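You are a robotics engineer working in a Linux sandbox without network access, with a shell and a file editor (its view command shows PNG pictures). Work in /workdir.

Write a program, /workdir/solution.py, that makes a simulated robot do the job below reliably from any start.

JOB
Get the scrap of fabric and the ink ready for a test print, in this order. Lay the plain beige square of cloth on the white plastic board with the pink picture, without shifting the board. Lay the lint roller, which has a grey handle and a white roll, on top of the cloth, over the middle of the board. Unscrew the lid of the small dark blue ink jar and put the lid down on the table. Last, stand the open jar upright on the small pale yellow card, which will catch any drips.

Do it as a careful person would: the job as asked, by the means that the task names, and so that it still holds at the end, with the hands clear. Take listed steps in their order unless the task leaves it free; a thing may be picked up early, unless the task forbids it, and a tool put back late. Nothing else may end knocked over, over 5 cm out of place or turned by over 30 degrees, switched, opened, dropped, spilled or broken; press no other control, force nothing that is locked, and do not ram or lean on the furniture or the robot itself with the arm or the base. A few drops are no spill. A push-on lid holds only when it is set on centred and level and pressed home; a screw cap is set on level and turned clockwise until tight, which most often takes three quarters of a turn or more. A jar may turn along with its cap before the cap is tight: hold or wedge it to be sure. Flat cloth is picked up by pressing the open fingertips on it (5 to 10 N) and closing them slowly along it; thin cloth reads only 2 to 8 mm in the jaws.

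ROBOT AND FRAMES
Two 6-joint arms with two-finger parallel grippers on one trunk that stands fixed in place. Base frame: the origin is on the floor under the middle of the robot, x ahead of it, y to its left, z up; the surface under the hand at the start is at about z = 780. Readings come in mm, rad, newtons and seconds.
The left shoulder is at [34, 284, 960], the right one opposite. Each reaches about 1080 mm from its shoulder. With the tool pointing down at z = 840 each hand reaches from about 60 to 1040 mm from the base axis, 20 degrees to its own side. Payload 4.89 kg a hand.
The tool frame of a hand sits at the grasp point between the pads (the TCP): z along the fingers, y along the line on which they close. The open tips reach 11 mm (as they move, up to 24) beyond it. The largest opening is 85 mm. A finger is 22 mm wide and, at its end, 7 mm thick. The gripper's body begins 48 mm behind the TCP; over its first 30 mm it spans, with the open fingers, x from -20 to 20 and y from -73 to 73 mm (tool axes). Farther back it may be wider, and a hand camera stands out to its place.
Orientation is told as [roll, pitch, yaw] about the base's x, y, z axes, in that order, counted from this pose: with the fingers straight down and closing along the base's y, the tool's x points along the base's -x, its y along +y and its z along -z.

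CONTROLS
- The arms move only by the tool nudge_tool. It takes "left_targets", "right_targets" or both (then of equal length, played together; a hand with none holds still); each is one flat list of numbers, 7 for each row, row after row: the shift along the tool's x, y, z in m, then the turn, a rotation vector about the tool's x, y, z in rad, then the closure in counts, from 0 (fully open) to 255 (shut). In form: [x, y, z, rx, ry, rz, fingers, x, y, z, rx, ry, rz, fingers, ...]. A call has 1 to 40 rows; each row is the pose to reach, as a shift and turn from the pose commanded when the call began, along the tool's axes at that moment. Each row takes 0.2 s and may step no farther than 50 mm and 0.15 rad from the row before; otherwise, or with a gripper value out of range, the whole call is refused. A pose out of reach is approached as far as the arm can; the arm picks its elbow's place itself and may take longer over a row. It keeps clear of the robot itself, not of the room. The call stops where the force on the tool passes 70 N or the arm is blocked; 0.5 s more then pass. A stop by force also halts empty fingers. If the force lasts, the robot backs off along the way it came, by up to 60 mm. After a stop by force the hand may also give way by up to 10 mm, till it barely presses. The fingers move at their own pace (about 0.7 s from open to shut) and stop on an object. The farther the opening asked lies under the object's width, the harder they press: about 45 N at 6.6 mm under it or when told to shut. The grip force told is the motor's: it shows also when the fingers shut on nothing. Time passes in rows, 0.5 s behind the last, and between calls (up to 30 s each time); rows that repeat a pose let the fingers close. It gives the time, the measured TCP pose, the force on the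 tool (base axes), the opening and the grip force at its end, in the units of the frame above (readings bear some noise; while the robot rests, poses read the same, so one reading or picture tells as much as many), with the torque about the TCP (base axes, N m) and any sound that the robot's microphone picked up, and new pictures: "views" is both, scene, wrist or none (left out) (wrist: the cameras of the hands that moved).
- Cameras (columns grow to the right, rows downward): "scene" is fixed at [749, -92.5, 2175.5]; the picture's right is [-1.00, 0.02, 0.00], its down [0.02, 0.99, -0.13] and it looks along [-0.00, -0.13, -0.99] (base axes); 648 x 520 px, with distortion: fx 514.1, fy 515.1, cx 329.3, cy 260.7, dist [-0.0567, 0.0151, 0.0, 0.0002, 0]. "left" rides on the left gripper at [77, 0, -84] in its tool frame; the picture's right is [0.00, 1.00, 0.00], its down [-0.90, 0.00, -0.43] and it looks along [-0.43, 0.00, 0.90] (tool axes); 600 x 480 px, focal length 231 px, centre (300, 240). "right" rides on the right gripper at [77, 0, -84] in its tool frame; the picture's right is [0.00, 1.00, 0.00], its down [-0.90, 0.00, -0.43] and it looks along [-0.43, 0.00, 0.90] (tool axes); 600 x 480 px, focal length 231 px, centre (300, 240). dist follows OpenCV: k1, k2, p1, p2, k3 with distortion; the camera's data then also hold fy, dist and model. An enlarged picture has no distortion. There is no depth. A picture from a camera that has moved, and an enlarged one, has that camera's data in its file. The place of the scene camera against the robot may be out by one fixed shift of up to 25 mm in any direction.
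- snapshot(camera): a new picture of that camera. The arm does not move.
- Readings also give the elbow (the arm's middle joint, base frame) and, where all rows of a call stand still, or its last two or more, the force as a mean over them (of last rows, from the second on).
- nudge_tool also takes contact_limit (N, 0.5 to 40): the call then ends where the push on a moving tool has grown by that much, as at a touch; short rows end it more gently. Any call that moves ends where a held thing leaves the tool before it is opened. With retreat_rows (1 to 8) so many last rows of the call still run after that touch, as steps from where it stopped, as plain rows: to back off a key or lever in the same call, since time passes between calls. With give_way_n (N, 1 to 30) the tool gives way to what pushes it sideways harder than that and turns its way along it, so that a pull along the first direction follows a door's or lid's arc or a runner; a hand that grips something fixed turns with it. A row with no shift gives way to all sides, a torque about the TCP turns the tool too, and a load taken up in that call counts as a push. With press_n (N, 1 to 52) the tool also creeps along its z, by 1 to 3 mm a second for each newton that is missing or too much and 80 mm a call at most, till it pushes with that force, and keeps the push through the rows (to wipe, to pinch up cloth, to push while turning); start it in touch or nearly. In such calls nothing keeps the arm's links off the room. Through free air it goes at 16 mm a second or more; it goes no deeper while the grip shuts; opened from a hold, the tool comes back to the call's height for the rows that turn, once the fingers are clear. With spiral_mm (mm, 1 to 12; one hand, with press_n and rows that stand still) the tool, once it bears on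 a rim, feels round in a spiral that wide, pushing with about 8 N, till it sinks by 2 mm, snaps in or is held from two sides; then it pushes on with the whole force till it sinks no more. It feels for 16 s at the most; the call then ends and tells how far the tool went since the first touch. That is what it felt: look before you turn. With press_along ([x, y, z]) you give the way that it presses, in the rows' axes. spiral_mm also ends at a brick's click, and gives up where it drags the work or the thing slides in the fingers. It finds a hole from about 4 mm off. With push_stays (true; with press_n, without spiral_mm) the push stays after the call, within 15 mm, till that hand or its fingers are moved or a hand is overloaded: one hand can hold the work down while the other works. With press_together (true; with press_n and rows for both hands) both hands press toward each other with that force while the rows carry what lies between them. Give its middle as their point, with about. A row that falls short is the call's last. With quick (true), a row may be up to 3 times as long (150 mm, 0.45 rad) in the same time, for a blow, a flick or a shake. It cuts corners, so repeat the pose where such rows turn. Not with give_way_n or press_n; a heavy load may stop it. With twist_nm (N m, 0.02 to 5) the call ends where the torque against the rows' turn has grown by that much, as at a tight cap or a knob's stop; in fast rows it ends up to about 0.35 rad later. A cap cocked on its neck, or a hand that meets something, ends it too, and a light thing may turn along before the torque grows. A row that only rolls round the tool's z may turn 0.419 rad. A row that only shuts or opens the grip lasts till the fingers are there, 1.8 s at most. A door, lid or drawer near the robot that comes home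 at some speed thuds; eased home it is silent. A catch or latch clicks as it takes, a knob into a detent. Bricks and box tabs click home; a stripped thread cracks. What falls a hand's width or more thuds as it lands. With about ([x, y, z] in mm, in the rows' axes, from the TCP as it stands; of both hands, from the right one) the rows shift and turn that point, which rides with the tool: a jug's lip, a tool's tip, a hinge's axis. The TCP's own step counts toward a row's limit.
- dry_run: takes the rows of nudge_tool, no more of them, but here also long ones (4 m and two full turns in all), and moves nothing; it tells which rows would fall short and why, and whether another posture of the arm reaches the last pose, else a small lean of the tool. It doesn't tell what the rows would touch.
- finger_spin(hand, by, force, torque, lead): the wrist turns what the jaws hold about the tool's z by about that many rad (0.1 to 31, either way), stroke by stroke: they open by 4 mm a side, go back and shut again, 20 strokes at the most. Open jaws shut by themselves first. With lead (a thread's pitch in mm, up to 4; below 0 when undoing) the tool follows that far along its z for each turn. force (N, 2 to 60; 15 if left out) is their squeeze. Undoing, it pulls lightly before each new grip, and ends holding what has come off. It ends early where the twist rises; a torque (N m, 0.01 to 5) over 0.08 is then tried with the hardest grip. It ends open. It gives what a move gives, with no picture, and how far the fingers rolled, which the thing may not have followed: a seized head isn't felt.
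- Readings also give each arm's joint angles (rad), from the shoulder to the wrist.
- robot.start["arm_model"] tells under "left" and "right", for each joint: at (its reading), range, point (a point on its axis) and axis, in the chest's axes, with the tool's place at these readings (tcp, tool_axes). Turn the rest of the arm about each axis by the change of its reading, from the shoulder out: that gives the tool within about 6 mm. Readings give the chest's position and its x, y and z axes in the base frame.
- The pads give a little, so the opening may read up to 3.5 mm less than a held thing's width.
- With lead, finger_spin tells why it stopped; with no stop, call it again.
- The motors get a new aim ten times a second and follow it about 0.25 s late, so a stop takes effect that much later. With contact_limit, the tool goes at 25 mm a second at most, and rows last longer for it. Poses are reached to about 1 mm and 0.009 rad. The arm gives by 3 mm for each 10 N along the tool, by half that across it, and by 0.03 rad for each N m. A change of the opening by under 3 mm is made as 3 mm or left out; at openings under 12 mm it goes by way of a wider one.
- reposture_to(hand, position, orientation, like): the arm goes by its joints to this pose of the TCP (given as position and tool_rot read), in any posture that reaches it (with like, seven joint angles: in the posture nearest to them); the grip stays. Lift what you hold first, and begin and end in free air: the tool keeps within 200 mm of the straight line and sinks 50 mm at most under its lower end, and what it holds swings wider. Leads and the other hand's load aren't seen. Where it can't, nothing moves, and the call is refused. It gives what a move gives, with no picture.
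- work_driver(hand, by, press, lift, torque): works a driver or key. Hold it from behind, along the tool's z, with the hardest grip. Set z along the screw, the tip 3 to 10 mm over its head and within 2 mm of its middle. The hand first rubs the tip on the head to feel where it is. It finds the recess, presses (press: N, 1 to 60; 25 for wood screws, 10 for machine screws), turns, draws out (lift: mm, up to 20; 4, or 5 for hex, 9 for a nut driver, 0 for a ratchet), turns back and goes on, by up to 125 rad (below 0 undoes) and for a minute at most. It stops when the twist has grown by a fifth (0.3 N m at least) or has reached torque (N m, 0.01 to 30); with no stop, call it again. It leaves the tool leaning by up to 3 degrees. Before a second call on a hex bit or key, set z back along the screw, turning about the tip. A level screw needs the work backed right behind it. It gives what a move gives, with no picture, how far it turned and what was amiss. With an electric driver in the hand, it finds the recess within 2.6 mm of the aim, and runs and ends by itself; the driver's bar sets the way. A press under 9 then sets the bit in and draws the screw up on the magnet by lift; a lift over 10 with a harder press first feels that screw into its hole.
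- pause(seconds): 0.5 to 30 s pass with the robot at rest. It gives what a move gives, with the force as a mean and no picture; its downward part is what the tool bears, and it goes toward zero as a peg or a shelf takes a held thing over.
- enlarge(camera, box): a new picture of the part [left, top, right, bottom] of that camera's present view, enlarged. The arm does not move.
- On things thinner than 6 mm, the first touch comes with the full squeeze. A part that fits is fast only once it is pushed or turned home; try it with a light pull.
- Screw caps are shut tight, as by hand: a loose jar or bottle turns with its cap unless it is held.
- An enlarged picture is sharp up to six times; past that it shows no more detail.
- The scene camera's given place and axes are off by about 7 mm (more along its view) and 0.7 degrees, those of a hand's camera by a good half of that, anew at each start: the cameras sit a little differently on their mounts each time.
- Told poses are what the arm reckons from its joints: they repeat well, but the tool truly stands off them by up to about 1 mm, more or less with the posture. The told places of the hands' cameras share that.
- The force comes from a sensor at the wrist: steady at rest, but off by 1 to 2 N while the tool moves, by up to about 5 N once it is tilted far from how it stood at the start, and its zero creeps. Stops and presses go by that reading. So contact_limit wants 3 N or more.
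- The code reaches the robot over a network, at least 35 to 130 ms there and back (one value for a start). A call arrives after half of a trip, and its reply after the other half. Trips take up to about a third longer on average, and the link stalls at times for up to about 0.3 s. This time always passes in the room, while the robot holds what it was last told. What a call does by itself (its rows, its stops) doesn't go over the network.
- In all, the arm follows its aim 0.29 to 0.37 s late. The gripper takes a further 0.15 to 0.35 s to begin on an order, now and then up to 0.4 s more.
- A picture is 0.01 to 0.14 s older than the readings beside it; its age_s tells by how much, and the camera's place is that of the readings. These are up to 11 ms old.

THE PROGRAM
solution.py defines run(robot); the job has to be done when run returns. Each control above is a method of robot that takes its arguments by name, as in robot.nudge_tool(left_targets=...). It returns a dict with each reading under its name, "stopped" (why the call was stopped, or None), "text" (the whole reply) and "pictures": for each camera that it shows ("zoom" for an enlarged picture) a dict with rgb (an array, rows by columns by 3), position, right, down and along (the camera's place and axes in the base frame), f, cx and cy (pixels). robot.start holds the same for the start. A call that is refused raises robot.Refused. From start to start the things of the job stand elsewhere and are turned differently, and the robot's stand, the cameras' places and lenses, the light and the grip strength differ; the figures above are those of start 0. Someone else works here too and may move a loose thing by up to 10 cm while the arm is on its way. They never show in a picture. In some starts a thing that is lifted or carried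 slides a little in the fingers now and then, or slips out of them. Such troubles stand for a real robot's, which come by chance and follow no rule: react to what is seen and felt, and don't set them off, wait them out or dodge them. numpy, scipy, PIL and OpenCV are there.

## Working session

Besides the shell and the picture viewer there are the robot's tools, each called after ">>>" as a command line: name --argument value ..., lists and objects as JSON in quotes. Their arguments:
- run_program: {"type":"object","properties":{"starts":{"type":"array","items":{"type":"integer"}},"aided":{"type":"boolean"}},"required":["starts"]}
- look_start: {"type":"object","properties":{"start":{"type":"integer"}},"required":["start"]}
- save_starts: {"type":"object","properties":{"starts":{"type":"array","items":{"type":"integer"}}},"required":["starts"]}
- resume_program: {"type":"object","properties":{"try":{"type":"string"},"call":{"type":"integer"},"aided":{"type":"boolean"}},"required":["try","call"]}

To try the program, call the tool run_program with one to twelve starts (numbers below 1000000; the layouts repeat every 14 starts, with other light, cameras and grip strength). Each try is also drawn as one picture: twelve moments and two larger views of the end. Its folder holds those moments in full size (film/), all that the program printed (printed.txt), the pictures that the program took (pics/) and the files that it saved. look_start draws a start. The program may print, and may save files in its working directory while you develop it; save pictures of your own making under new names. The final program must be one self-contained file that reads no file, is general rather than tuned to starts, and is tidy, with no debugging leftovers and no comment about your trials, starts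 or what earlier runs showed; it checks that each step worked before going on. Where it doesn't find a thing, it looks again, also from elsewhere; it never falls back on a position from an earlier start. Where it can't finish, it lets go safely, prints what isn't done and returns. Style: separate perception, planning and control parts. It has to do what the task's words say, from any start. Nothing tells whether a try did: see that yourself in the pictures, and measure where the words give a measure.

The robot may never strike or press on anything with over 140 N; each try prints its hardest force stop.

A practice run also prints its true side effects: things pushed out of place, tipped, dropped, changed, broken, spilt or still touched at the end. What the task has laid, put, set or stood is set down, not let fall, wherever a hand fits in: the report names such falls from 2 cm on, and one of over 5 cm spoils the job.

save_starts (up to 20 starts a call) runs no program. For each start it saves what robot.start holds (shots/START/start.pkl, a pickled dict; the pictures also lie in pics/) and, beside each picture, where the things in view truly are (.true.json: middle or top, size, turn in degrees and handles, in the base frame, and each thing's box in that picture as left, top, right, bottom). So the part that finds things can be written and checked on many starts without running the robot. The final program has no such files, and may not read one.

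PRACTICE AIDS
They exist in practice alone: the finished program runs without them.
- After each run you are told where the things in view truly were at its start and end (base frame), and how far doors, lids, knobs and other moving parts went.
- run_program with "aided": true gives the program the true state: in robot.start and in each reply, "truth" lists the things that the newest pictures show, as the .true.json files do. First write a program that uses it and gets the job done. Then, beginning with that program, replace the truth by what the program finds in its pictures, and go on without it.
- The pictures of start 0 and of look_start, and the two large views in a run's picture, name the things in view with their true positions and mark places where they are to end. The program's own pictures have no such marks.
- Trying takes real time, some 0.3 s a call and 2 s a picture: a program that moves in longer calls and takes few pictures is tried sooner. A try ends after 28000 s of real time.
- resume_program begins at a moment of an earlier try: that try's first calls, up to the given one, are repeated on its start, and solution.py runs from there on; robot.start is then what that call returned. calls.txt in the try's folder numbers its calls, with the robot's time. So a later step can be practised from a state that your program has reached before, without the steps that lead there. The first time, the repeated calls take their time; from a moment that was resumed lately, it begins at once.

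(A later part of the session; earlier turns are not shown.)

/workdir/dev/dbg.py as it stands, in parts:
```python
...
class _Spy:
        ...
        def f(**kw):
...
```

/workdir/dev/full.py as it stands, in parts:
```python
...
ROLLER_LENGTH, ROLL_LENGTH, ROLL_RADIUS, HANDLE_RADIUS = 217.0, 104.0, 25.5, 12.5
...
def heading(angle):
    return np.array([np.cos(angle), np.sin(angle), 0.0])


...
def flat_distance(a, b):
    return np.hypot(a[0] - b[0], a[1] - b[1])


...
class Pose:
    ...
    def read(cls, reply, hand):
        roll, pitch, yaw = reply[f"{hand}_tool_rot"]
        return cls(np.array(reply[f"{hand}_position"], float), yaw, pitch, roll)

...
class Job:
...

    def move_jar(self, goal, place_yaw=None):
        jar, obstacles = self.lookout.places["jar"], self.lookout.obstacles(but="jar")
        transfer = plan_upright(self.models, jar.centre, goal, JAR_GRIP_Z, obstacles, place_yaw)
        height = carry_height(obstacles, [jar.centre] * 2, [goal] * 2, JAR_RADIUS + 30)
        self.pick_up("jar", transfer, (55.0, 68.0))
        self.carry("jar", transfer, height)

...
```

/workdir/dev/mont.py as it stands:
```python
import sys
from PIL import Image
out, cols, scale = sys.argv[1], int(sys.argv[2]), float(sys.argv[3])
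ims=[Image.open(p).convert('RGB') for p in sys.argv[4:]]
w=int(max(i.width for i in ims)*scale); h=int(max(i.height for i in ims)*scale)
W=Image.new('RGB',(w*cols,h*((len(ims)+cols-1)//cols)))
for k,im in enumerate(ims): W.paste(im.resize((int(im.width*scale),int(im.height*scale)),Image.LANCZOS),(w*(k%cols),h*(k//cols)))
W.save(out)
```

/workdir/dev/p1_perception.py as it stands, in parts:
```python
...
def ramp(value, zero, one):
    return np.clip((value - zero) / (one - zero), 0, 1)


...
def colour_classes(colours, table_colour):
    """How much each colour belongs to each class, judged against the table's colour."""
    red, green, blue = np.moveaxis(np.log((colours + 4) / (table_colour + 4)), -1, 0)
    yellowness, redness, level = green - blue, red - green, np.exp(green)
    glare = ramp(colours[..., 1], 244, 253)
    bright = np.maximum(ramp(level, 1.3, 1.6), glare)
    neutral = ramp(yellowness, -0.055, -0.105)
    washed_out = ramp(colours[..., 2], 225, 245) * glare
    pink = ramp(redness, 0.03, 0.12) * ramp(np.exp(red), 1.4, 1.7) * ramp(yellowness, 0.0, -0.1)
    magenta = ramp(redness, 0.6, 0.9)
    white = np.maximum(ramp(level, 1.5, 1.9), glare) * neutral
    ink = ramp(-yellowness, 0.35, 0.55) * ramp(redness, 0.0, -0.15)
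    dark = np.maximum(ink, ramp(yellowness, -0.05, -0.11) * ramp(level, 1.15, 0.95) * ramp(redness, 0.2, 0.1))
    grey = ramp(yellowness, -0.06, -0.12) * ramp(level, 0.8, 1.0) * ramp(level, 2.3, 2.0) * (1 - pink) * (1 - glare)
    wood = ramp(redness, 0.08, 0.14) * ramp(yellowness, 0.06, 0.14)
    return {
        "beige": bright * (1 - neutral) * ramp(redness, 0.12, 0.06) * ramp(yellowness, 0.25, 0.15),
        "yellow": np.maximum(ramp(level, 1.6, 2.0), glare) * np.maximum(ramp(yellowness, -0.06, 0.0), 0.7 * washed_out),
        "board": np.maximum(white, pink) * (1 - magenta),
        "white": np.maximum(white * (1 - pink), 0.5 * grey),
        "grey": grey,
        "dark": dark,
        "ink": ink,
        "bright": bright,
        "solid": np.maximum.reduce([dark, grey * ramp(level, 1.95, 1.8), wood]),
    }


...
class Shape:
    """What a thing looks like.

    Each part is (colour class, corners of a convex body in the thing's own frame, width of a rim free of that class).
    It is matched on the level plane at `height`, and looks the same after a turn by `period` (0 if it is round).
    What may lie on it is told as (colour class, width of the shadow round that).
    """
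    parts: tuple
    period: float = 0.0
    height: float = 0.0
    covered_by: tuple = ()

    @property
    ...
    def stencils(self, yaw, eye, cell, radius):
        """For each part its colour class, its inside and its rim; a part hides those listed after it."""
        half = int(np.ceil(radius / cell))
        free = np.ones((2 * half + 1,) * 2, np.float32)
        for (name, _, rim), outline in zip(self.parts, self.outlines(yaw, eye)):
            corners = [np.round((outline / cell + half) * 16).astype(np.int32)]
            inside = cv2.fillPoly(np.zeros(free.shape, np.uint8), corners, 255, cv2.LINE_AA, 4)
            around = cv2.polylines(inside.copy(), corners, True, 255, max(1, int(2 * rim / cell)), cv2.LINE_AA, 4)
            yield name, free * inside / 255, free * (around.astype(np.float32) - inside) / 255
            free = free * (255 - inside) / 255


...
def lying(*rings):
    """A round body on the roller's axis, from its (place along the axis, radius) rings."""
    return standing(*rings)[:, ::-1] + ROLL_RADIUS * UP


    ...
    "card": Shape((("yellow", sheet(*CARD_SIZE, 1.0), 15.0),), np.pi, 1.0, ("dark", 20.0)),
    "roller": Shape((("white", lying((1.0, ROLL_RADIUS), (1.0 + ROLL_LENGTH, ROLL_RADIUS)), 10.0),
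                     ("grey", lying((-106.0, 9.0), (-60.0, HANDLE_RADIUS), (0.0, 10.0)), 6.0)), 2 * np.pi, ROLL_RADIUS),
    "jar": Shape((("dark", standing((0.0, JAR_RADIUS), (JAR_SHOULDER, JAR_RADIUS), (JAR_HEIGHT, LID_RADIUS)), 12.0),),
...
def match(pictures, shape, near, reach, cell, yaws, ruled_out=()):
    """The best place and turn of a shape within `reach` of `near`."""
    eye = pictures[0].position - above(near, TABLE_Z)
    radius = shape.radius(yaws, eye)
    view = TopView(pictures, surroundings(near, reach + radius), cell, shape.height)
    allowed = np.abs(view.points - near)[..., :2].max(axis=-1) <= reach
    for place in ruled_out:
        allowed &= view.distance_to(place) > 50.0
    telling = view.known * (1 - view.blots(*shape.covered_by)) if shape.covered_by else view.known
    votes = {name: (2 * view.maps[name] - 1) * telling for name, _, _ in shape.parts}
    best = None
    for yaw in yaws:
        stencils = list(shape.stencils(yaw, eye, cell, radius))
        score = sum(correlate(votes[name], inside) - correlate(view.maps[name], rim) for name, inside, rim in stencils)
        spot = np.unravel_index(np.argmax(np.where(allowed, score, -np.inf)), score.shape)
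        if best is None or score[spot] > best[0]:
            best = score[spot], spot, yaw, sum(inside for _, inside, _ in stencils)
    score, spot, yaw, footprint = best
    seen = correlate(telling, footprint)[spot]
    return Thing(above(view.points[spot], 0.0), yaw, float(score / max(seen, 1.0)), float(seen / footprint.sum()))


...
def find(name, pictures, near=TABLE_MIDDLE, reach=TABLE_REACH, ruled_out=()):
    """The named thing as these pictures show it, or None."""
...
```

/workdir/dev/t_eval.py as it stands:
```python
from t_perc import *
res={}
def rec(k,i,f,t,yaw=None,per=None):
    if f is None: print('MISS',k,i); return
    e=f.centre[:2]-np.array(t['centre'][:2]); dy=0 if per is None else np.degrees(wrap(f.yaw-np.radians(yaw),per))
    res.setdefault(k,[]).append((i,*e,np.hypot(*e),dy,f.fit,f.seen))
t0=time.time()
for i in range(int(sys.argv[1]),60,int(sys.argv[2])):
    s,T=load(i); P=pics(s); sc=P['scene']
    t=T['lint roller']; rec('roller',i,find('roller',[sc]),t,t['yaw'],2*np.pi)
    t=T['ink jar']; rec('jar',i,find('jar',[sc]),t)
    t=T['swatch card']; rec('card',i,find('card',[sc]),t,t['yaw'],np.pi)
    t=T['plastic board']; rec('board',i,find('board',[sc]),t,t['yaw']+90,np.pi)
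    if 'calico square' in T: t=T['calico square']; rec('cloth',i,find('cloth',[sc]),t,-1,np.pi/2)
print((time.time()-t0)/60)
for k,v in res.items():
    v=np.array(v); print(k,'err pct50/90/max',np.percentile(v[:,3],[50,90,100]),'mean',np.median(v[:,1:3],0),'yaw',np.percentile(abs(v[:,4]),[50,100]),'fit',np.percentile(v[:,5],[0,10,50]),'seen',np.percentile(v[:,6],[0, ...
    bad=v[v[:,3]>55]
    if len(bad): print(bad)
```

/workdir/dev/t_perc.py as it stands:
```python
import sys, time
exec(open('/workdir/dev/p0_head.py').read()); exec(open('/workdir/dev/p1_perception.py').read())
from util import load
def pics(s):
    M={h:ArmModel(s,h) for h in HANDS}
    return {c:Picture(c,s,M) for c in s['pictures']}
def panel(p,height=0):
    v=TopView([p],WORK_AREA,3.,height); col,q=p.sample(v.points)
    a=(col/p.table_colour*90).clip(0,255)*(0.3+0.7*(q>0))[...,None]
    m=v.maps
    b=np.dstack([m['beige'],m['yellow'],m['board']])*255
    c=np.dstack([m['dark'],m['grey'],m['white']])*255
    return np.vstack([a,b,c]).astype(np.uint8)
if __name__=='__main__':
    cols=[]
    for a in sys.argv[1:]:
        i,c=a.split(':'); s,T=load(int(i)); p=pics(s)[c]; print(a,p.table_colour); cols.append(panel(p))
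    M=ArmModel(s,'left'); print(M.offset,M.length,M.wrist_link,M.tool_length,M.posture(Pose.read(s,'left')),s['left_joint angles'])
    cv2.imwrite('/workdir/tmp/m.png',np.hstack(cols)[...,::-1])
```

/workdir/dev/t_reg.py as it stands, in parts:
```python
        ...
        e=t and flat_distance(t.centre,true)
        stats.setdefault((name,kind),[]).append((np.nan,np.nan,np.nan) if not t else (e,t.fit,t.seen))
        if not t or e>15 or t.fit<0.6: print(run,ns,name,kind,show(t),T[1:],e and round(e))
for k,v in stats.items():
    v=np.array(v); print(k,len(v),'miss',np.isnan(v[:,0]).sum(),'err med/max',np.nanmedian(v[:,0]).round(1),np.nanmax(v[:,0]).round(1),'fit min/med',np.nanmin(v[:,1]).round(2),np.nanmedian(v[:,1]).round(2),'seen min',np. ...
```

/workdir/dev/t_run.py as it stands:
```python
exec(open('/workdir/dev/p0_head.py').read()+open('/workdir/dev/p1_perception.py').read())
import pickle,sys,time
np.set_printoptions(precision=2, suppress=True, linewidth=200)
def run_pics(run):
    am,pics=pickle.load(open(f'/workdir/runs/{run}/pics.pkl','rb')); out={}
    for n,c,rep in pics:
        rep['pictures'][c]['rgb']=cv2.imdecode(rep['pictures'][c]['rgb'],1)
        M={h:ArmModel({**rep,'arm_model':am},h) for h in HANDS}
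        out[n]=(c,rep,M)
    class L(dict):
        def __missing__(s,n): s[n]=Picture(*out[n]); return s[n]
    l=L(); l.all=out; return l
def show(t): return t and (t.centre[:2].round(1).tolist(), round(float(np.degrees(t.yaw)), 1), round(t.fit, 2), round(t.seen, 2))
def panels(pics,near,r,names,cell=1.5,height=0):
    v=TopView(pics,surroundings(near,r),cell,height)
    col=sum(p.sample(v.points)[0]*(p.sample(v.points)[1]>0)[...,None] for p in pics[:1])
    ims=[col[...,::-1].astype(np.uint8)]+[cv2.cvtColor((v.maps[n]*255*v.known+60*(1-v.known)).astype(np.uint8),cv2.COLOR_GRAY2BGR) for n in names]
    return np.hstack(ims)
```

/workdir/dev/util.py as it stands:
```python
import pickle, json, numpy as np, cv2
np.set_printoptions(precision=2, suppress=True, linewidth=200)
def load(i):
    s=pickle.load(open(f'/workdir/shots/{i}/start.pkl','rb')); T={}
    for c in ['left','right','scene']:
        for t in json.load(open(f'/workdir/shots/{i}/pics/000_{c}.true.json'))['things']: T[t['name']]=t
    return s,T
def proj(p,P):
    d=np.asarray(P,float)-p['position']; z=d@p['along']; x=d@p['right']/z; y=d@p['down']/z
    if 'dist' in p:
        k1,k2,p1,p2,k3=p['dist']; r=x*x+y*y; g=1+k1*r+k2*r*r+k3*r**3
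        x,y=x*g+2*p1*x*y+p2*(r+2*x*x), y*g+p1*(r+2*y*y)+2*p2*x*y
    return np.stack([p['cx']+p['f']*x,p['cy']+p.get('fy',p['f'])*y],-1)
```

```bash
cd /workdir/dev; python3 - <<'E'
s=open('p1_perception.py').read()
s=s.replace('''    Each part is (colour class, corners of a convex body in the thing's own frame, width of a rim free of that class).
''','''    Each part is (colour class, corners of a convex body in the thing's own frame, width of a rim free of that class);
    a part with no class may have any colour.
''')
s=s.replace('''            yield name, free * inside / 255, free * (around.astype(np.float32) - inside) / 255
''','''            if name:
                yield name, free * inside / 255, free * (around.astype(np.float32) - inside) / 255
''')
s=s.replace('''for name, _, _ in shape.parts}''','''for name, _, _ in shape.parts if name}''')
s=s.replace('''    "roller": Shape((("white", lying((1.0, ROLL_RADIUS), (1.0 + ROLL_LENGTH, ROLL_RADIUS)), 10.0),
                     ("grey", lying((-106.0, 9.0), (-60.0, HANDLE_RADIUS), (0.0, 10.0)), 6.0)), 2 * np.pi, ROLL_RADIUS),''',
'''    "roller": Shape(((None, lying((0.0, ROLL_RADIUS), (2.0, ROLL_RADIUS)), 0.0),
                     ("white", lying((1.0, ROLL_RADIUS), (1.0 + ROLL_LENGTH, ROLL_RADIUS)), 10.0),
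                     ("grey", lying((-108.0, 9.0), (-65.0, HANDLE_RADIUS), (0.0, 10.0)), 6.0)), 2 * np.pi, ROLL_RADIUS),''')
s=s.replace('''"yellow": np.maximum(ramp(level, 1.6, 2.0), glare) * np.maximum(''','''"yellow": bright * np.maximum(''')
open('p1_perception.py','w').write(s)
E
(python3 t_reg.py roller,card '013_*' '012_*' '011_*' > /tmp/r1.txt 2>&1 &) ; python3 t_eval.py 0 1; sleep 5; cat /tmp/r1.txt
```

```text
MISS board 1
5.554817362626394
roller err pct50/90/max [ 15.93  28.04 283.83] mean [-1.31 -2.73] yaw [  0.4 107.6] fit [0.7  0.75 0.78] seen [0.62 1.  ]
[[  49.   -133.04 -250.71  283.83  107.6     0.7     0.69]]
jar err pct50/90/max [13.28 24.15 30.95] mean [-0.66  0.14] yaw [0. 0.] fit [0.7  0.74 0.79] seen [0.61 1.  ]
card err pct50/90/max [15.2  26.84 43.85] mean [-2.1   3.73] yaw [0.6 1.6] fit [0.94 0.95 0.96] seen [0.45 1.  ]
board err pct50/90/max [14.76 27.06 35.94] mean [-3.83 -1.83] yaw [0.4 1.2] fit [0.88 0.9  0.93] seen [0.15 0.75]
cloth err pct50/90/max [15.17 28.89 46.18] mean [-5.51  0.49] yaw [1.4 2.4] fit [0.87 0.89 0.92] seen [0.33 0.82]
013_start10 [32] roller confirm ([928.7, -205.5], -154.2, 0.53, 1.0) ([925.0, -209.0, 806.0], -153.0, 0, None) 5
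013_start6 [31] roller confirm ([945.8, -221.7], -127.6, 0.54, 1.0) ([950.0, -216.0, 806.0], -128.0, 0, None) 7
013_start7 [43] roller confirm ([1078.0, -231.8], -177.4, 0.55, 1.0) ([1080.0, -234.0, 806.0], -177.0, 0, None) 3
('roller', 'look_at') 30 miss 0 err med/max 6.0 11.3 fit min/med 0.7 0.84 seen min 1.0
('roller', 'confirm') 18 miss 0 err med/max 5.9 12.1 fit min/med 0.53 0.83 seen min 0.74
('card', 'look_at') 29 miss 0 err med/max 4.3 6.9 fit min/med 0.82 0.94 seen min 0.35
```

```bash
cd /workdir/dev; cat > x.py <<'E'
exec(open('t_run.py').read())
rows=[]
for run,n,near in (('013_start10',32,(925,-209)),('013_start6',31,(950,-216)),('013_start7',43,(1080,-234))):
    P=run_pics(run); p=P[n]
    near=np.array([*near,0.])
    raw=cv2.resize(P.all[n][1]['pictures'][p.camera]['rgb'][...,::-1],(350,280))
    rows.append(np.hstack([raw,panels([p],near,140,['white','grey','beige'],1.0,ROLL_RADIUS)]))
    print(p.table_colour)
cv2.imwrite('/tmp/a.png',np.vstack(rows))
E
python3 x.py
```

```text
[93.82 90.48 79.57]
[80.99 78.68 69.5 ]
[83.83 83.83 74.64]
```

View /tmp/a.png

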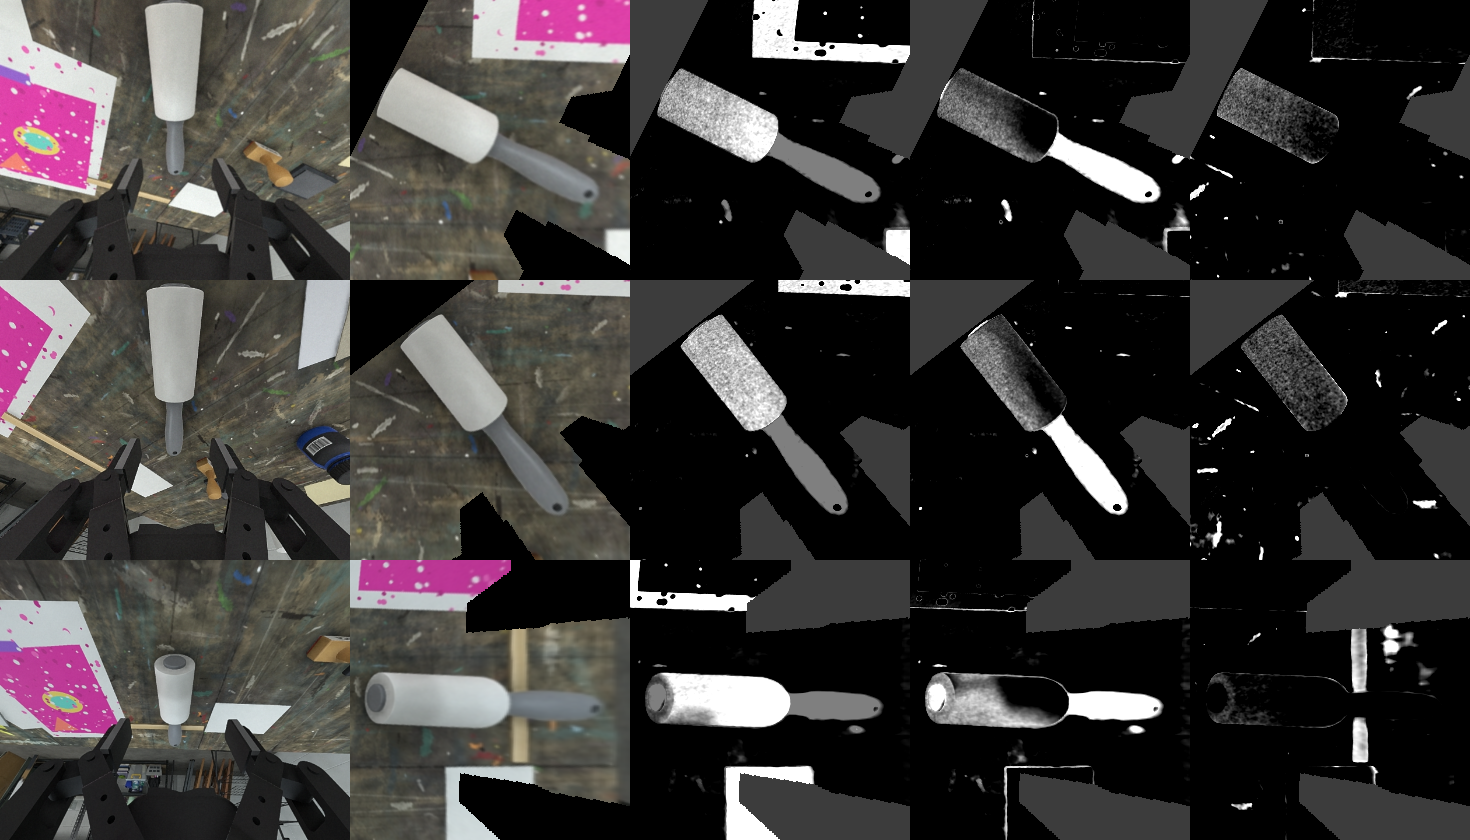

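```bash
cd /workdir/dev; python3 - <<'E'
s=open('p1_perception.py').read()
s=s.replace('''    "roller": Shape(((None, lying((0.0, ROLL_RADIUS), (2.0, ROLL_RADIUS)), 0.0),
''','''    "roller": Shape(((None, lying((0.0, ROLL_RADIUS), (2.0, ROLL_RADIUS)), 0.0),
                     (None, lying((ROLL_LENGTH, ROLL_RADIUS), (ROLL_LENGTH + 2.0, ROLL_RADIUS)), 0.0),
''')
s=s.replace('''"white": np.maximum(white * (1 - pink), 0.5 * grey),''','''"white": np.maximum(ramp(white * (1 - pink), 0.1, 0.7), 0.5 * grey),''')
open('p1_perception.py','w').write(s)
E
cat > x.py <<'E'
from t_perc import *
res=[]
for i in range(60):
    s,T=load(i); sc=pics(s)['scene']; t=T['lint roller']; f=find('roller',[sc])
    if not f: print('miss',i); continue
    e=flat_distance(f.centre,t['centre']); res.append((e,f.fit))
    if e>50: print(i,f)
print(np.percentile(res,[0,10,50,90],axis=0))
E
(python3 x.py > /tmp/r1.txt 2>&1 &) ; python3 t_reg.py roller '013_*' '012_*' '011_*'; sleep 45; cat /tmp/r1.txt
```

```text
013_start8 [29] roller look_at ([846.4, -175.9], -15.8, 0.85, 1.0) ([829.0, -173.0, 806.0], -15.0, 0, None) 18
013_start8 [31] roller confirm ([844.9, -178.8], -15.0, 0.84, 1.0) ([829.0, -173.0, 806.0], -15.0, 0, None) 17
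013_start8 [43] roller look_at ([470.4, -207.6], -15.0, 0.86, 1.0) ([453.0, -206.0, 808.0], -15.0, 4, None) 17
('roller', 'look_at') 30 miss 0 err med/max 8.7 17.7 fit min/med 0.82 0.86 seen min 1.0
('roller', 'confirm') 18 miss 0 err med/max 7.5 16.9 fit min/med 0.75 0.84 seen min 0.74
```

```bash
cd /workdir/dev; cat /tmp/r1.txt; python3 - <<'E'
s=open('p1_perception.py').read()
s=s.replace('''                     (None, lying((ROLL_LENGTH, ROLL_RADIUS), (ROLL_LENGTH + 2.0, ROLL_RADIUS)), 0.0),
''','')
open('p1_perception.py','w').write(s)
s=open('t_reg.py').read()
s=s.replace("(np.nan,np.nan,np.nan) if not t else (e,t.fit,t.seen)","(np.nan,)*4 if not t else (e,t.fit,t.seen,(t.centre-true)@heading(t.yaw))")
s=s.replace(".round(2))\n",".round(2),'along',np.nanmean(v[:,3]).round(1),np.nanstd(v[:,3]).round(1))\n") if 'along' not in s else s
open('t_reg.py','w').write(s)
E
tail -2 t_reg.py; python3 t_reg.py roller '013_*' '012_*' '011_*'
```

```text
for k,v in stats.items():
    v=np.array(v); print(k,len(v),'miss',np.isnan(v[:,0]).sum(),'err med/max',np.nanmedian(v[:,0]).round(1),np.nanmax(v[:,0]).round(1),'fit min/med',np.nanmin(v[:,1]).round(2),np.nanmedian(v[:,1]).round(2),'seen min',np.nanmin(v[:,2]).round(2),'along',np.nanmean(v[:,3]).round(1),np.nanstd(v[:,3]).round(1))
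('roller', 'look_at') 30 miss 0 err med/max 6.0 11.0 fit min/med 0.76 0.86 seen min 1.0 along 4.1 3.0
('roller', 'confirm') 18 miss 0 err med/max 6.2 12.0 fit min/med 0.62 0.85 seen min 0.74 along 2.4 5.4
```

```bash
cd /workdir/dev; cat /tmp/r1.txt; cat ../runs/013_start3/log.txt | sed -n 38,75p | cut -c1-330
```

```text
      find cloth ['right'] ([571.8, -182.2], -3.2, 0.86, 1.0) ('TRUE', [572.0, -172.0, 782.0], None, None, 1.0)
28 snap right look_at/take/picture
      find board ['right'] ([561.8, -170.2], -0.8, 0.94, 0.28) ('TRUE', [560.0, -162.0, 781.0], -91.0, 0, None)
29 t=85.6 _close_look/look_at/travel  |r [992.2, -148.2, 1004.8] rpy[0, -30, 16] F[-0.4, 0.1, -0.3] w84.8 g0.0 
30 snap right look_at/take/picture
      find roller ['right'] ([1067.7, -139.8], 152.6, 0.82, 1.0) ('TRUE', [1072.0, -136.0, 806.0], 153.0, 0, None)
31 t=94.7 lay_roller/pick_up/travel  |r [954.7, -80.6, 887.4] rpy[0, 42, 153] F[0.3, 0.2, 0.3] w84.8 g0.1 
32 snap right confirm/take/picture
      find roller ['right'] ([1071.5, -130.0], 153.4, 0.79, 1.0) ('TRUE', [1072.0, -136.0, 806.0], 153.0, 0, None)
33 t=96.9 _run_code/lay_roller/pick_up  |r [975.9, -80.8, 863.6] rpy[0, 42, 153] F[-0.1, 0.1, 0.4] w84.8 g0.1 
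34 t=100.4 lay_roller/pick_up/reach_in {'contact_limit': 6.0} |r [1017.5, -102.1, 811.8] rpy[0, 42, 153] F[-0.5, 0.2, 0.3] w84.8 g0.0 
35 t=102.5 pick_up/grip/set_jaws  |r [1017.5, -102.1, 811.6] rpy[0, 42, 153] F[-0.3, -0.2, 0.3] w51.2 g51.1 
36 t=105.3 _run_code/lay_roller/carry  |r [1012.7, -103.8, 896.9] rpy[0, 42, 153] F[-0.4, 0.3, -0.5] w10.4 g1.6 ['stopped in row 11 (right hand): the held thing left the tool; the commanded pose is now the measured one']
37 t=109.8 _run_code/let_go/touch_down {'contact_limit': 4.0} |r [1012.5, -103.8, 856.4] rpy[0, 42, 153] F[0.3, -0.4, 1.4] w0.0 g34.7 ["stopped in row 19 (right hand): the force on the tool changed by as much as was asked; the commanded pose now lies on the row's line, as far along as the tool got"]
38 t=112.1 let_go/release/set_jaws  |r [1012.4, -103.5, 856.1] rpy[0, 42, 153] F[0.0, 0.2, 0.0] w50.1 g0.0 
39 t=113.6 _run_code/let_go/release  |r [952.1, -72.9, 930.0] rpy[0, 42, 153] F[0.2, -0.1, -0.4] w50.1 g0.1 
40 t=119.5 _close_look/look_at/travel  |r [588.3, -157.4, 1164.9] rpy[0, 0, 26] F[-0.2, 0.2, 0.0] w85.2 g0.1 
41 snap right look_at/take/picture
      find board ['right'] ([561.0, -169.0], -0.8, 0.93, 0.28) ('TRUE', [560.0, -162.0, 781.0], -91.0, 0, None)
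42 t=123.5 _close_look/look_at/travel  |r [989.5, -154.2, 1003.3] rpy[0, -30, 16] F[-0.6, 0.5, -0.2] w85.2 g0.1 
43 snap right look_at/take/picture
      find roller ['right'] ([1026.4, -133.8], 150.0, 0.82, 1.0) ('TRUE', [1032.0, -132.0, 806.0], 150.0, 18, None)
44 t=133.2 lay_roller/pick_up/travel  |r [986.5, -136.9, 892.9] rpy[-12, 35, 149] F[0.1, -0.1, 0.0] w62.0 g0.0 
45 snap right confirm/take/picture
      find roller ['right'] ([1027.4, -123.2], 150.8, 0.84, 0.69) ('TRUE', [1032.0, -132.0, 806.0], 150.0, 18, None)
46 t=137.0 _run_code/lay_roller/pick_up  |r [1004.2, -127.8, 870.4] rpy[-12, 35, 150] F[-0.1, 0.4, 0.4] w62.0 g0.0 
47 t=140.6 lay_roller/pick_up/reach_in {'contact_limit': 6.0} |r [1045.9, -136.8, 813.3] rpy[-12, 35, 150] F[-0.1, 0.3, 0.1] w62.0 g0.0 
48 t=142.1 pick_up/grip/set_jaws  |r [1045.8, -136.7, 814.5] rpy[-12, 35, 150] F[-0.3, 0.3, 1.7] w25.6 g52.9 
49 t=146.0 _run_code/lay_roller/carry  |r [1039.2, -138.6, 928.3] rpy[-12, 35, 150] F[-0.5, 0.3, -1.8] w25.6 g52.7 
50 t=151.5 _run_code/lay_roller/carry  |r [590.4, -186.3, 931.6] rpy[-12, 35, 150] F[0.3, 0.5, -1.7] w25.6 g52.6 
51 t=153.8 _run_code/lay_roller/carry  |r [589.6, -188.0, 834.6] rpy[-12, 35, 150] F[-0.4, 0.3, -0.8] w25.6 g53.1 
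52 t=156.4 lay_roller/carry/touch_down {'contact_limit': 4.0} |r [589.7, -188.1, 816.6] rpy[-12, 35, 150] F[-0.2, 0.2, 1.1] w25.6 g52.7 ["stopped in row 10 (right hand): the force on the tool changed by as much as was asked; the commanded pose now lies on the row's line, as far along as the tool got"]
53 t=158.3 carry/release/set_jaws  |r [589.7, -188.1, 816.8] rpy[-12, 35, 150] F[-0.5, 0.0, 0.0] w53.2 g0.0 
54 t=159.9 lay_roller/carry/release  |r [529.9, -178.3, 896.6] rpy[-12, 35, 150] F[0.0, 0.3, 0.1] w53.2 g0.0 
55 t=165.8 _close_look/look_at/travel  |r [585.9, -155.8, 1163.2] rpy[0, 0, 26] F[-0.6, -0.4, -0.4] w85.2 g0.0 
56 snap right look_at/take/picture
      find board ['right'] ([562.2, -169.8], -0.8, 0.94, 0.28) ('TRUE', [560.0, -162.0, 781.0], -91.0, 0, None)
57 t=167.8 _close_look/look_at/travel  |r [610.4, -155.4, 1014.4] rpy[0, 0, 26] F[-0.8, -0.3, 0.8] w85.2 g0.0 
```

```bash
cd /workdir/dev; cat /tmp/r1.txt; for d in ../runs/013_start*; do echo $(basename $d) $(grep -E "(lay_roller|move_jar)/carry  " $d/log.txt | sed -E 's/.*\/(lay_roller|move_jar)\/carry  \|(.) \[[^,]*, [^,]*, ([0-9]*).*/\1:\2\3/' | sed 's/lay_roller/R/;s/move_jar/J/' | tr '\n' ' '); done; grep -n "left the" ../runs/013_start4/log.txt | cut -c1-250; ls ../runs/013_start4; cat ../runs/013_start13/printed.txt
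```

```text
013_start1 R:r826 R:r829 J:r847 J:r849 J:l847 J:l848
013_start10 R:r826 R:r831 J:r847 J:r848 J:l847 J:l848
013_start12 R:r922 R:r926 R:r829 J:r847 J:r854 J:r854 J:l847 J:l848
013_start13 R:r826 R:r828 J:r848 J:r848 J:l847 J:l848
013_start2
013_start3 R:r896 R:r928 R:r931 R:r834 J:r847 J:r849 J:l848 J:l848
013_start4 R:r826 R:r828 J:r847 J:r847 J:l848 J:l848 J:l847 J:l848
013_start5 R:r826 R:r828 J:r847 J:r848 J:l848 J:l848
013_start6 R:r826 R:r829 J:r847 J:r848 J:l847 J:l848
013_start7 R:r826 R:r827 J:r847 J:r848 J:l848 J:l847
013_start8 R:r826 R:r827 J:r847 J:r848 J:l848 J:l847
013_start9 R:r825 R:r831 J:r847 J:r848 J:l848 J:l847
134:110 t=253.6 stand_jar_on_card/move_jar/carry  |l [658.8, 190.9, 848.1] rpy[0, 0, 0] F[-0.5, -0.2, 0.3] w0.0 g16.8 ['stopped in row 8 (left hand): the held thing left the tool; the commanded pose is now the measured one']
calls.txt
film
film.png
log.txt
pics
pics.pkl
printed.txt
solution.py
done: lay the cloth on the board
done: lay the roller on the cloth
done: unscrew the lid and put it down
done: stand the jar on the card
```

```bash
cd /workdir/dev; python3 mont.py /tmp/a.png 4 0.7 $(for i in 0 1 2 3 4 5 6 7 8 9 10 11; do ls ../shots/$i/pics/*scene.png; done)
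```

```text
(no output)
```

View /tmp/a.png

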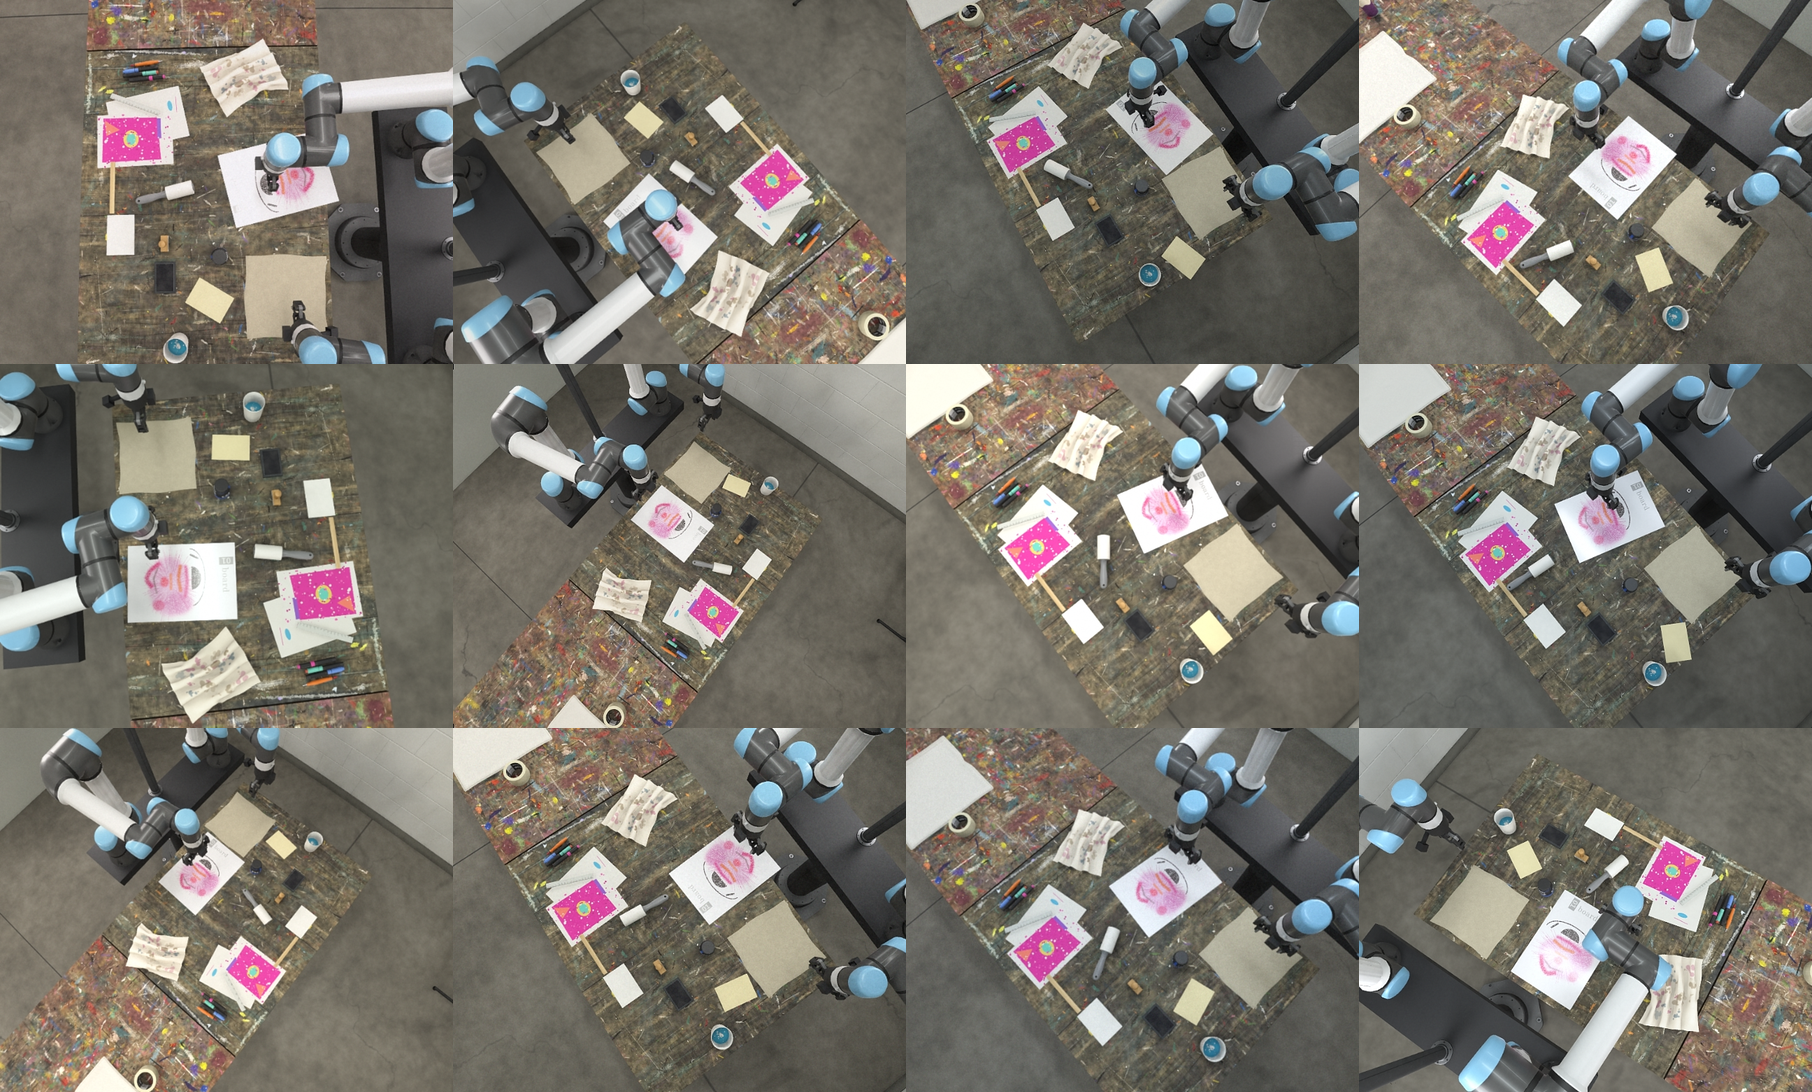

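```bash
cd /workdir/dev; cat > t_sum.py <<'E'
import re,sys,glob,os
for d in sorted(sum((glob.glob('/workdir/runs/'+g) for g in sys.argv[1:]),[]),key=lambda d:(d.split('_start')[0],int(d.split('start')[1]))):
    L=open(d+'/log.txt').read().split('\n'); out=[]; z0=None; strokes=0
    for l in L:
        m=re.search(r'\|(.) \[[^,]*, [^,]*, ([0-9.]*)\].* w([0-9.]*)',l)
        if 'pick_up/grip' in l: z0=float(m[2])
        if 'carry/touch_down' in l: out.append('%+.0f%s'%(float(m[2])-z0,'' if 'stopped' in l else '!'))
        if 'unscrew/grip' in l: strokes+=1
        if 'put_lid_down/touch_down' in l: out.append('lid%.0f%s'%(float(m[2])-780,'' if 'stopped' in l else '!'))
        if 'left the tool' in l: out.append('SLIP@'+l.split()[0])
        if re.search(r'find \w+ \[.*\] None',l): out.append('miss-'+l.split()[1])
    n=[l for l in L if l[:1].isdigit()][-1].split()[:2]
    print(os.path.basename(d),n,'strokes',strokes,' '.join(out[:14]))
E
python3 t_sum.py '013_*'; grep -n "find" ../runs/013_start13/log.txt | sed -n 12,40p | cut -c1-150
```

```text
013_start1 ['118', 't=271.3'] strokes 5 +0 +0 lid21 +2
013_start2 ['33', 't=93.0'] strokes 0 
013_start3 ['139', 't=354.4'] strokes 6 SLIP@36 +2 +0 lid21 +2
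013_start4 ['133', 't=294.7'] strokes 5 +2 +0 lid20 SLIP@110 +1
013_start5 ['227', 't=517.5'] strokes 7 +2 +0 lid21 +1 miss-card miss-card miss-card miss-card miss-card miss-card miss-card miss-card miss-card miss-card
013_start6 ['139', 't=316.9'] strokes 6 +2 +0 lid21 +1 miss-card miss-card miss-card miss-card miss-card miss-card miss-card miss-card miss-card
013_start7 ['231', 't=517.7'] strokes 6 +3 +1 lid20 +2 miss-card miss-card miss-card miss-card miss-card miss-card miss-card miss-card miss-card miss-card
013_start8 ['117', 't=275.4'] strokes 5 +2 -0 lid21 +1
013_start9 ['118', 't=271.8'] strokes 5 +2 +0 lid22 +1
013_start10 ['123', 't=292.5'] strokes 6 +2 +0 lid21 +1
013_start12 ['168', 't=400.1'] strokes 11 +2 +26 lid21 +2
013_start13 ['140', 't=331.8'] strokes 9 +1 +0 lid21 +2
40:      find board ['right'] ([665.8, -284.2], -0.8, 0.82, 0.32) ('TRUE', [663.0, -283.0, 781.0], -90.0, 0, None)
43:      find roller ['right'] ([727.6, -63.7], 27.6, 0.75, 1.0) ('TRUE', [722.0, -64.0, 806.0], 27.0, 0, None)
46:      find roller ['right'] ([723.4, -65.5], 27.6, 0.72, 1.0) ('TRUE', [722.0, -64.0, 806.0], 27.0, 0, None)
57:      find board ['right'] ([665.0, -285.0], -0.8, 0.83, 0.31) ('TRUE', [663.0, -283.0, 781.0], -90.0, 0, None)
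60:      find roller ['right'] ([661.1, -290.8], 28.4, 0.78, 1.0) ('TRUE', [655.0, -291.0, 807.0], 28.0, 2, None)
63:      find jar ['right'] ([796.9, 58.9], 0.0, 0.75, 1.0) ('TRUE', [794.0, 61.0, 819.0], -90.0, 0, None)
70:      find jar ['right'] ([793.9, 59.3], 0.0, 0.66, 1.0) ('TRUE', [794.0, 61.0, 819.0], -90.0, 0, None)
83:      find jar ['right'] ([582.6, 172.1], 0.0, 0.71, 0.44) ('TRUE', [581.0, 173.0, 819.0], -100.0, 0, None)
139:      find jar ['left'] ([581.0, 169.8], 0.0, 0.79, 1.0) ('TRUE', [581.0, 173.0, 819.0], -100.0, 0, None)
142:      find lid ['left'] ([489.9, 107.1], 0.0, 0.88, 1.0) ('TRUE', [490.0, 111.0, 787.0], 95.0, 0, None)
145:      find card ['left'] ([863.6, 257.8], -0.0, 0.96, 1.0) ('TRUE', [862.0, 262.0, 781.0], 0.0, 0, None)
148:      find jar ['left'] ([580.5, 169.3], 0.0, 0.82, 1.0) ('TRUE', [581.0, 173.0, 819.0], -100.0, 0, None)
151:      find jar ['left'] ([582.9, 169.7], 0.0, 0.81, 1.0) ('TRUE', [581.0, 173.0, 819.0], -100.0, 0, None)
162:      find card ['left'] ([863.7, 256.9], -0.0, 0.55, 0.39) ('TRUE', [862.0, 262.0, 781.0], 0.0, 0, None)
165:      find jar ['left'] ([863.0, 254.0], 0.0, 0.67, 1.0) ('TRUE', [862.0, 258.0, 820.0], -100.0, 0, None)
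```

```bash
cd /workdir/dev; grep -n "" ../runs/013_start12/log.txt | sed -n '/take_lid_off\/move_jar\|move_jar\/pick_up/,+0p' | head -3 | cut -c1-80; awk '$1>=66 && $1<=92' ../runs/013_start12/log.txt | cut -c1-250 | sed 's/_run_code\///' ; grep -A1 lid_comes_away ../runs/013_start12/log.txt | grep lid_comes | cut -c1-260 | sed 's/.*|r//'; echo; grep lid_comes_away ../runs/013_start13/log.txt | cut -c1-260 | sed 's/.*|r//'
```

```text
88:68 t=176.2 move_jar/pick_up/travel  |r [740.8, 60.1, 928.7] rpy[0, 0, 15] F[0
91:70 t=177.4 take_lid_off/move_jar/pick_up  |r [741.7, 59.8, 900.0] rpy[0, 0, 1
92:71 t=180.9 move_jar/pick_up/reach_in {'contact_limit': 6.0} |r [741.7, 59.7, 
66 t=172.3 take_lid_off/look_at/travel  |r [516.6, 239.3, 1092.4] rpy[-1, 0, 55] F[0.9, 0.1, 0.1] w84.8 g0.1 
67 snap right look_at/take/picture
68 t=176.2 move_jar/pick_up/travel  |r [740.8, 60.1, 928.7] rpy[0, 0, 15] F[0.5, 0.9, 0.6] w84.8 g0.1 
69 snap right confirm/take/picture
70 t=177.4 take_lid_off/move_jar/pick_up  |r [741.7, 59.8, 900.0] rpy[0, 0, 15] F[1.4, 0.6, 0.5] w84.8 g0.0 
71 t=180.9 move_jar/pick_up/reach_in {'contact_limit': 6.0} |r [741.7, 59.7, 829.7] rpy[0, 0, 15] F[0.3, 1.1, 0.4] w84.8 g0.1 
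72 t=183.2 pick_up/grip/set_jaws  |r [741.8, 59.6, 829.8] rpy[0, 0, 15] F[0.5, 0.6, 0.4] w59.7 g55.7 
73 t=184.5 take_lid_off/move_jar/carry  |r [741.8, 59.7, 847.8] rpy[0, 0, 15] F[1.1, 0.2, -3.1] w59.7 g55.5 
74 t=188.1 take_lid_off/move_jar/carry  |r [526.7, 180.6, 854.6] rpy[0, -1, -10] F[5.8, -2.0, 13.2] w52.9 g45.7 
75 t=189.1 take_lid_off/move_jar/carry  |r [526.2, 181.0, 854.6] rpy[0, -1, -10] F[8.6, -3.0, 24.6] w52.9 g44.4 
76 t=190.2 move_jar/carry/touch_down {'contact_limit': 4.0} |r [525.6, 181.2, 855.5] rpy[0, -1, -10] F[0.1, -0.6, 2.1] w52.4 g42.7 ["stopped in row 3 (right hand): the force on the tool changed by as much as was asked; the commanded pose now lies on 
77 t=192.2 carry/release/set_jaws  |r [526.3, 180.8, 854.5] rpy[0, -1, -10] F[1.2, -0.2, -0.5] w84.8 g0.1 
78 t=193.7 move_jar/carry/release  |r [525.5, 181.1, 954.5] rpy[0, -1, -10] F[1.1, 0.2, -1.1] w84.8 g0.1 
79 t=198.5 take_lid_off/hold_jar/travel  |r [514.5, 121.5, 969.8] rpy[0, 0, 80] F[0.2, 0.8, -0.4] w84.8 g0.0 
80 t=204.5 take_lid_off/hold_jar/travel  |l [542.7, 282.2, 939.5] rpy[1, 75, 81] F[1.9, 1.8, 0.0] w85.2 g0.0 
81 t=206.4 take_lid_off/hold_jar  |l [536.2, 243.4, 832.2] rpy[-1, 75, 79] F[1.9, 1.6, 0.5] w85.2 g0.1 
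82 snap right confirm/take/picture
83 t=209.9 take_lid_off/hold_jar/reach_in {'contact_limit': 8.0} |l [524.9, 186.1, 816.6] rpy[1, 75, 81] F[2.3, 1.8, -0.2] w85.2 g0.0 
84 t=212.1 hold_jar/grip/set_jaws  |l [524.8, 186.2, 816.7] rpy[1, 75, 81] F[1.5, 2.3, 0.3] w61.5 g54.8 
85 t=214.3 take_lid_off/unscrew  |r [524.1, 181.0, 892.0] rpy[0, 0, 50] F[0.6, 0.3, -1.0] w66.8 g0.1 
86 t=216.1 take_lid_off/unscrew/reach_in {'contact_limit': 6.0} |r [525.2, 180.5, 867.2] rpy[0, 0, 50] F[1.1, -0.1, -0.8] w66.8 g0.0 
87 t=218.3 unscrew/grip/set_jaws  |r [525.4, 180.3, 867.4] rpy[0, 0, 50] F[1.6, 0.0, -0.7] w52.0 g55.5 
88 t=220.8 take_lid_off/unscrew  |r [522.9, 181.7, 867.9] rpy[0, 0, 110] F[-4.0, -2.6, 3.0] w52.0 g55.8 
89 t=223.2 take_lid_off/unscrew/set_jaws  |r [522.1, 181.4, 868.2] rpy[0, 0, 110] F[0.7, 0.1, -0.2] w66.8 g0.2 
90 t=225.8 take_lid_off/unscrew  |r [527.0, 180.7, 866.1] rpy[0, 0, 50] F[1.0, 0.1, -0.2] w66.8 g0.1 
91 t=228.0 unscrew/grip/set_jaws  |r [526.7, 181.1, 866.6] rpy[0, 0, 50] F[1.1, 0.5, 0.1] w52.0 g54.1 
92 t=230.6 take_lid_off/unscrew  |r [522.7, 181.7, 867.3] rpy[0, 0, 110] F[-4.1, 2.2, 0.1] w52.0 g54.6 
 [522.9, 181.1, 870.3] rpy[0, 0, 110] F[-5.0, 3.7, -5.9] w52.4 g54.4 
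 [523.4, 181.3, 874.0] rpy[0, 0, 110] F[-7.1, 2.0, 2.8] w52.0 g55.0 
 [524.1, 180.6, 872.6] rpy[0, 0, 110] F[-3.4, 3.6, -1.9] w52.0 g55.3 
 [523.8, 180.8, 873.6] rpy[0, 0, 110] F[-4.0, 2.1, -1.1] w52.0 g55.2 
 [524.1, 180.8, 874.0] rpy[0, 0, 110] F[-3.6, 1.9, -2.7] w52.0 g54.2 
 [523.3, 180.7, 873.7] rpy[0, 0, 110] F[-3.0, 1.2, -2.1] w52.4 g55.1 
 [523.9, 180.7, 874.7] rpy[0, 0, 110] F[-3.8, 1.6, -1.3] w52.0 g55.1 
 [523.5, 181.2, 874.5] rpy[0, 0, 110] F[-3.1, 2.0, -3.0] w52.4 g54.7 
 [523.9, 180.9, 875.3] rpy[0, 0, 110] F[-2.1, 0.2, -2.0] w52.0 g54.8 

 [581.2, 172.8, 870.0] rpy[0, 0, 110] F[3.8, -3.2, -3.8] w52.1 g49.5 
 [581.0, 173.4, 872.8] rpy[0, 0, 110] F[3.3, -4.2, 0.0] w52.1 g50.1 
 [580.4, 173.4, 871.9] rpy[0, 0, 110] F[4.7, -2.3, -0.8] w52.3 g50.1 
 [580.3, 173.5, 873.6] rpy[0, 0, 110] F[3.7, -2.1, -1.1] w51.6 g49.7 
 [580.4, 172.8, 873.4] rpy[0, 0, 110] F[3.5, -2.5, -1.2] w52.3 g49.5 
 [580.4, 173.0, 873.9] rpy[0, 0, 110] F[3.3, -1.6, -0.3] w51.6 g49.0 
 [580.9, 172.5, 875.1] rpy[0, 0, 110] F[2.0, -2.0, -0.4] w52.3 g49.4 
```

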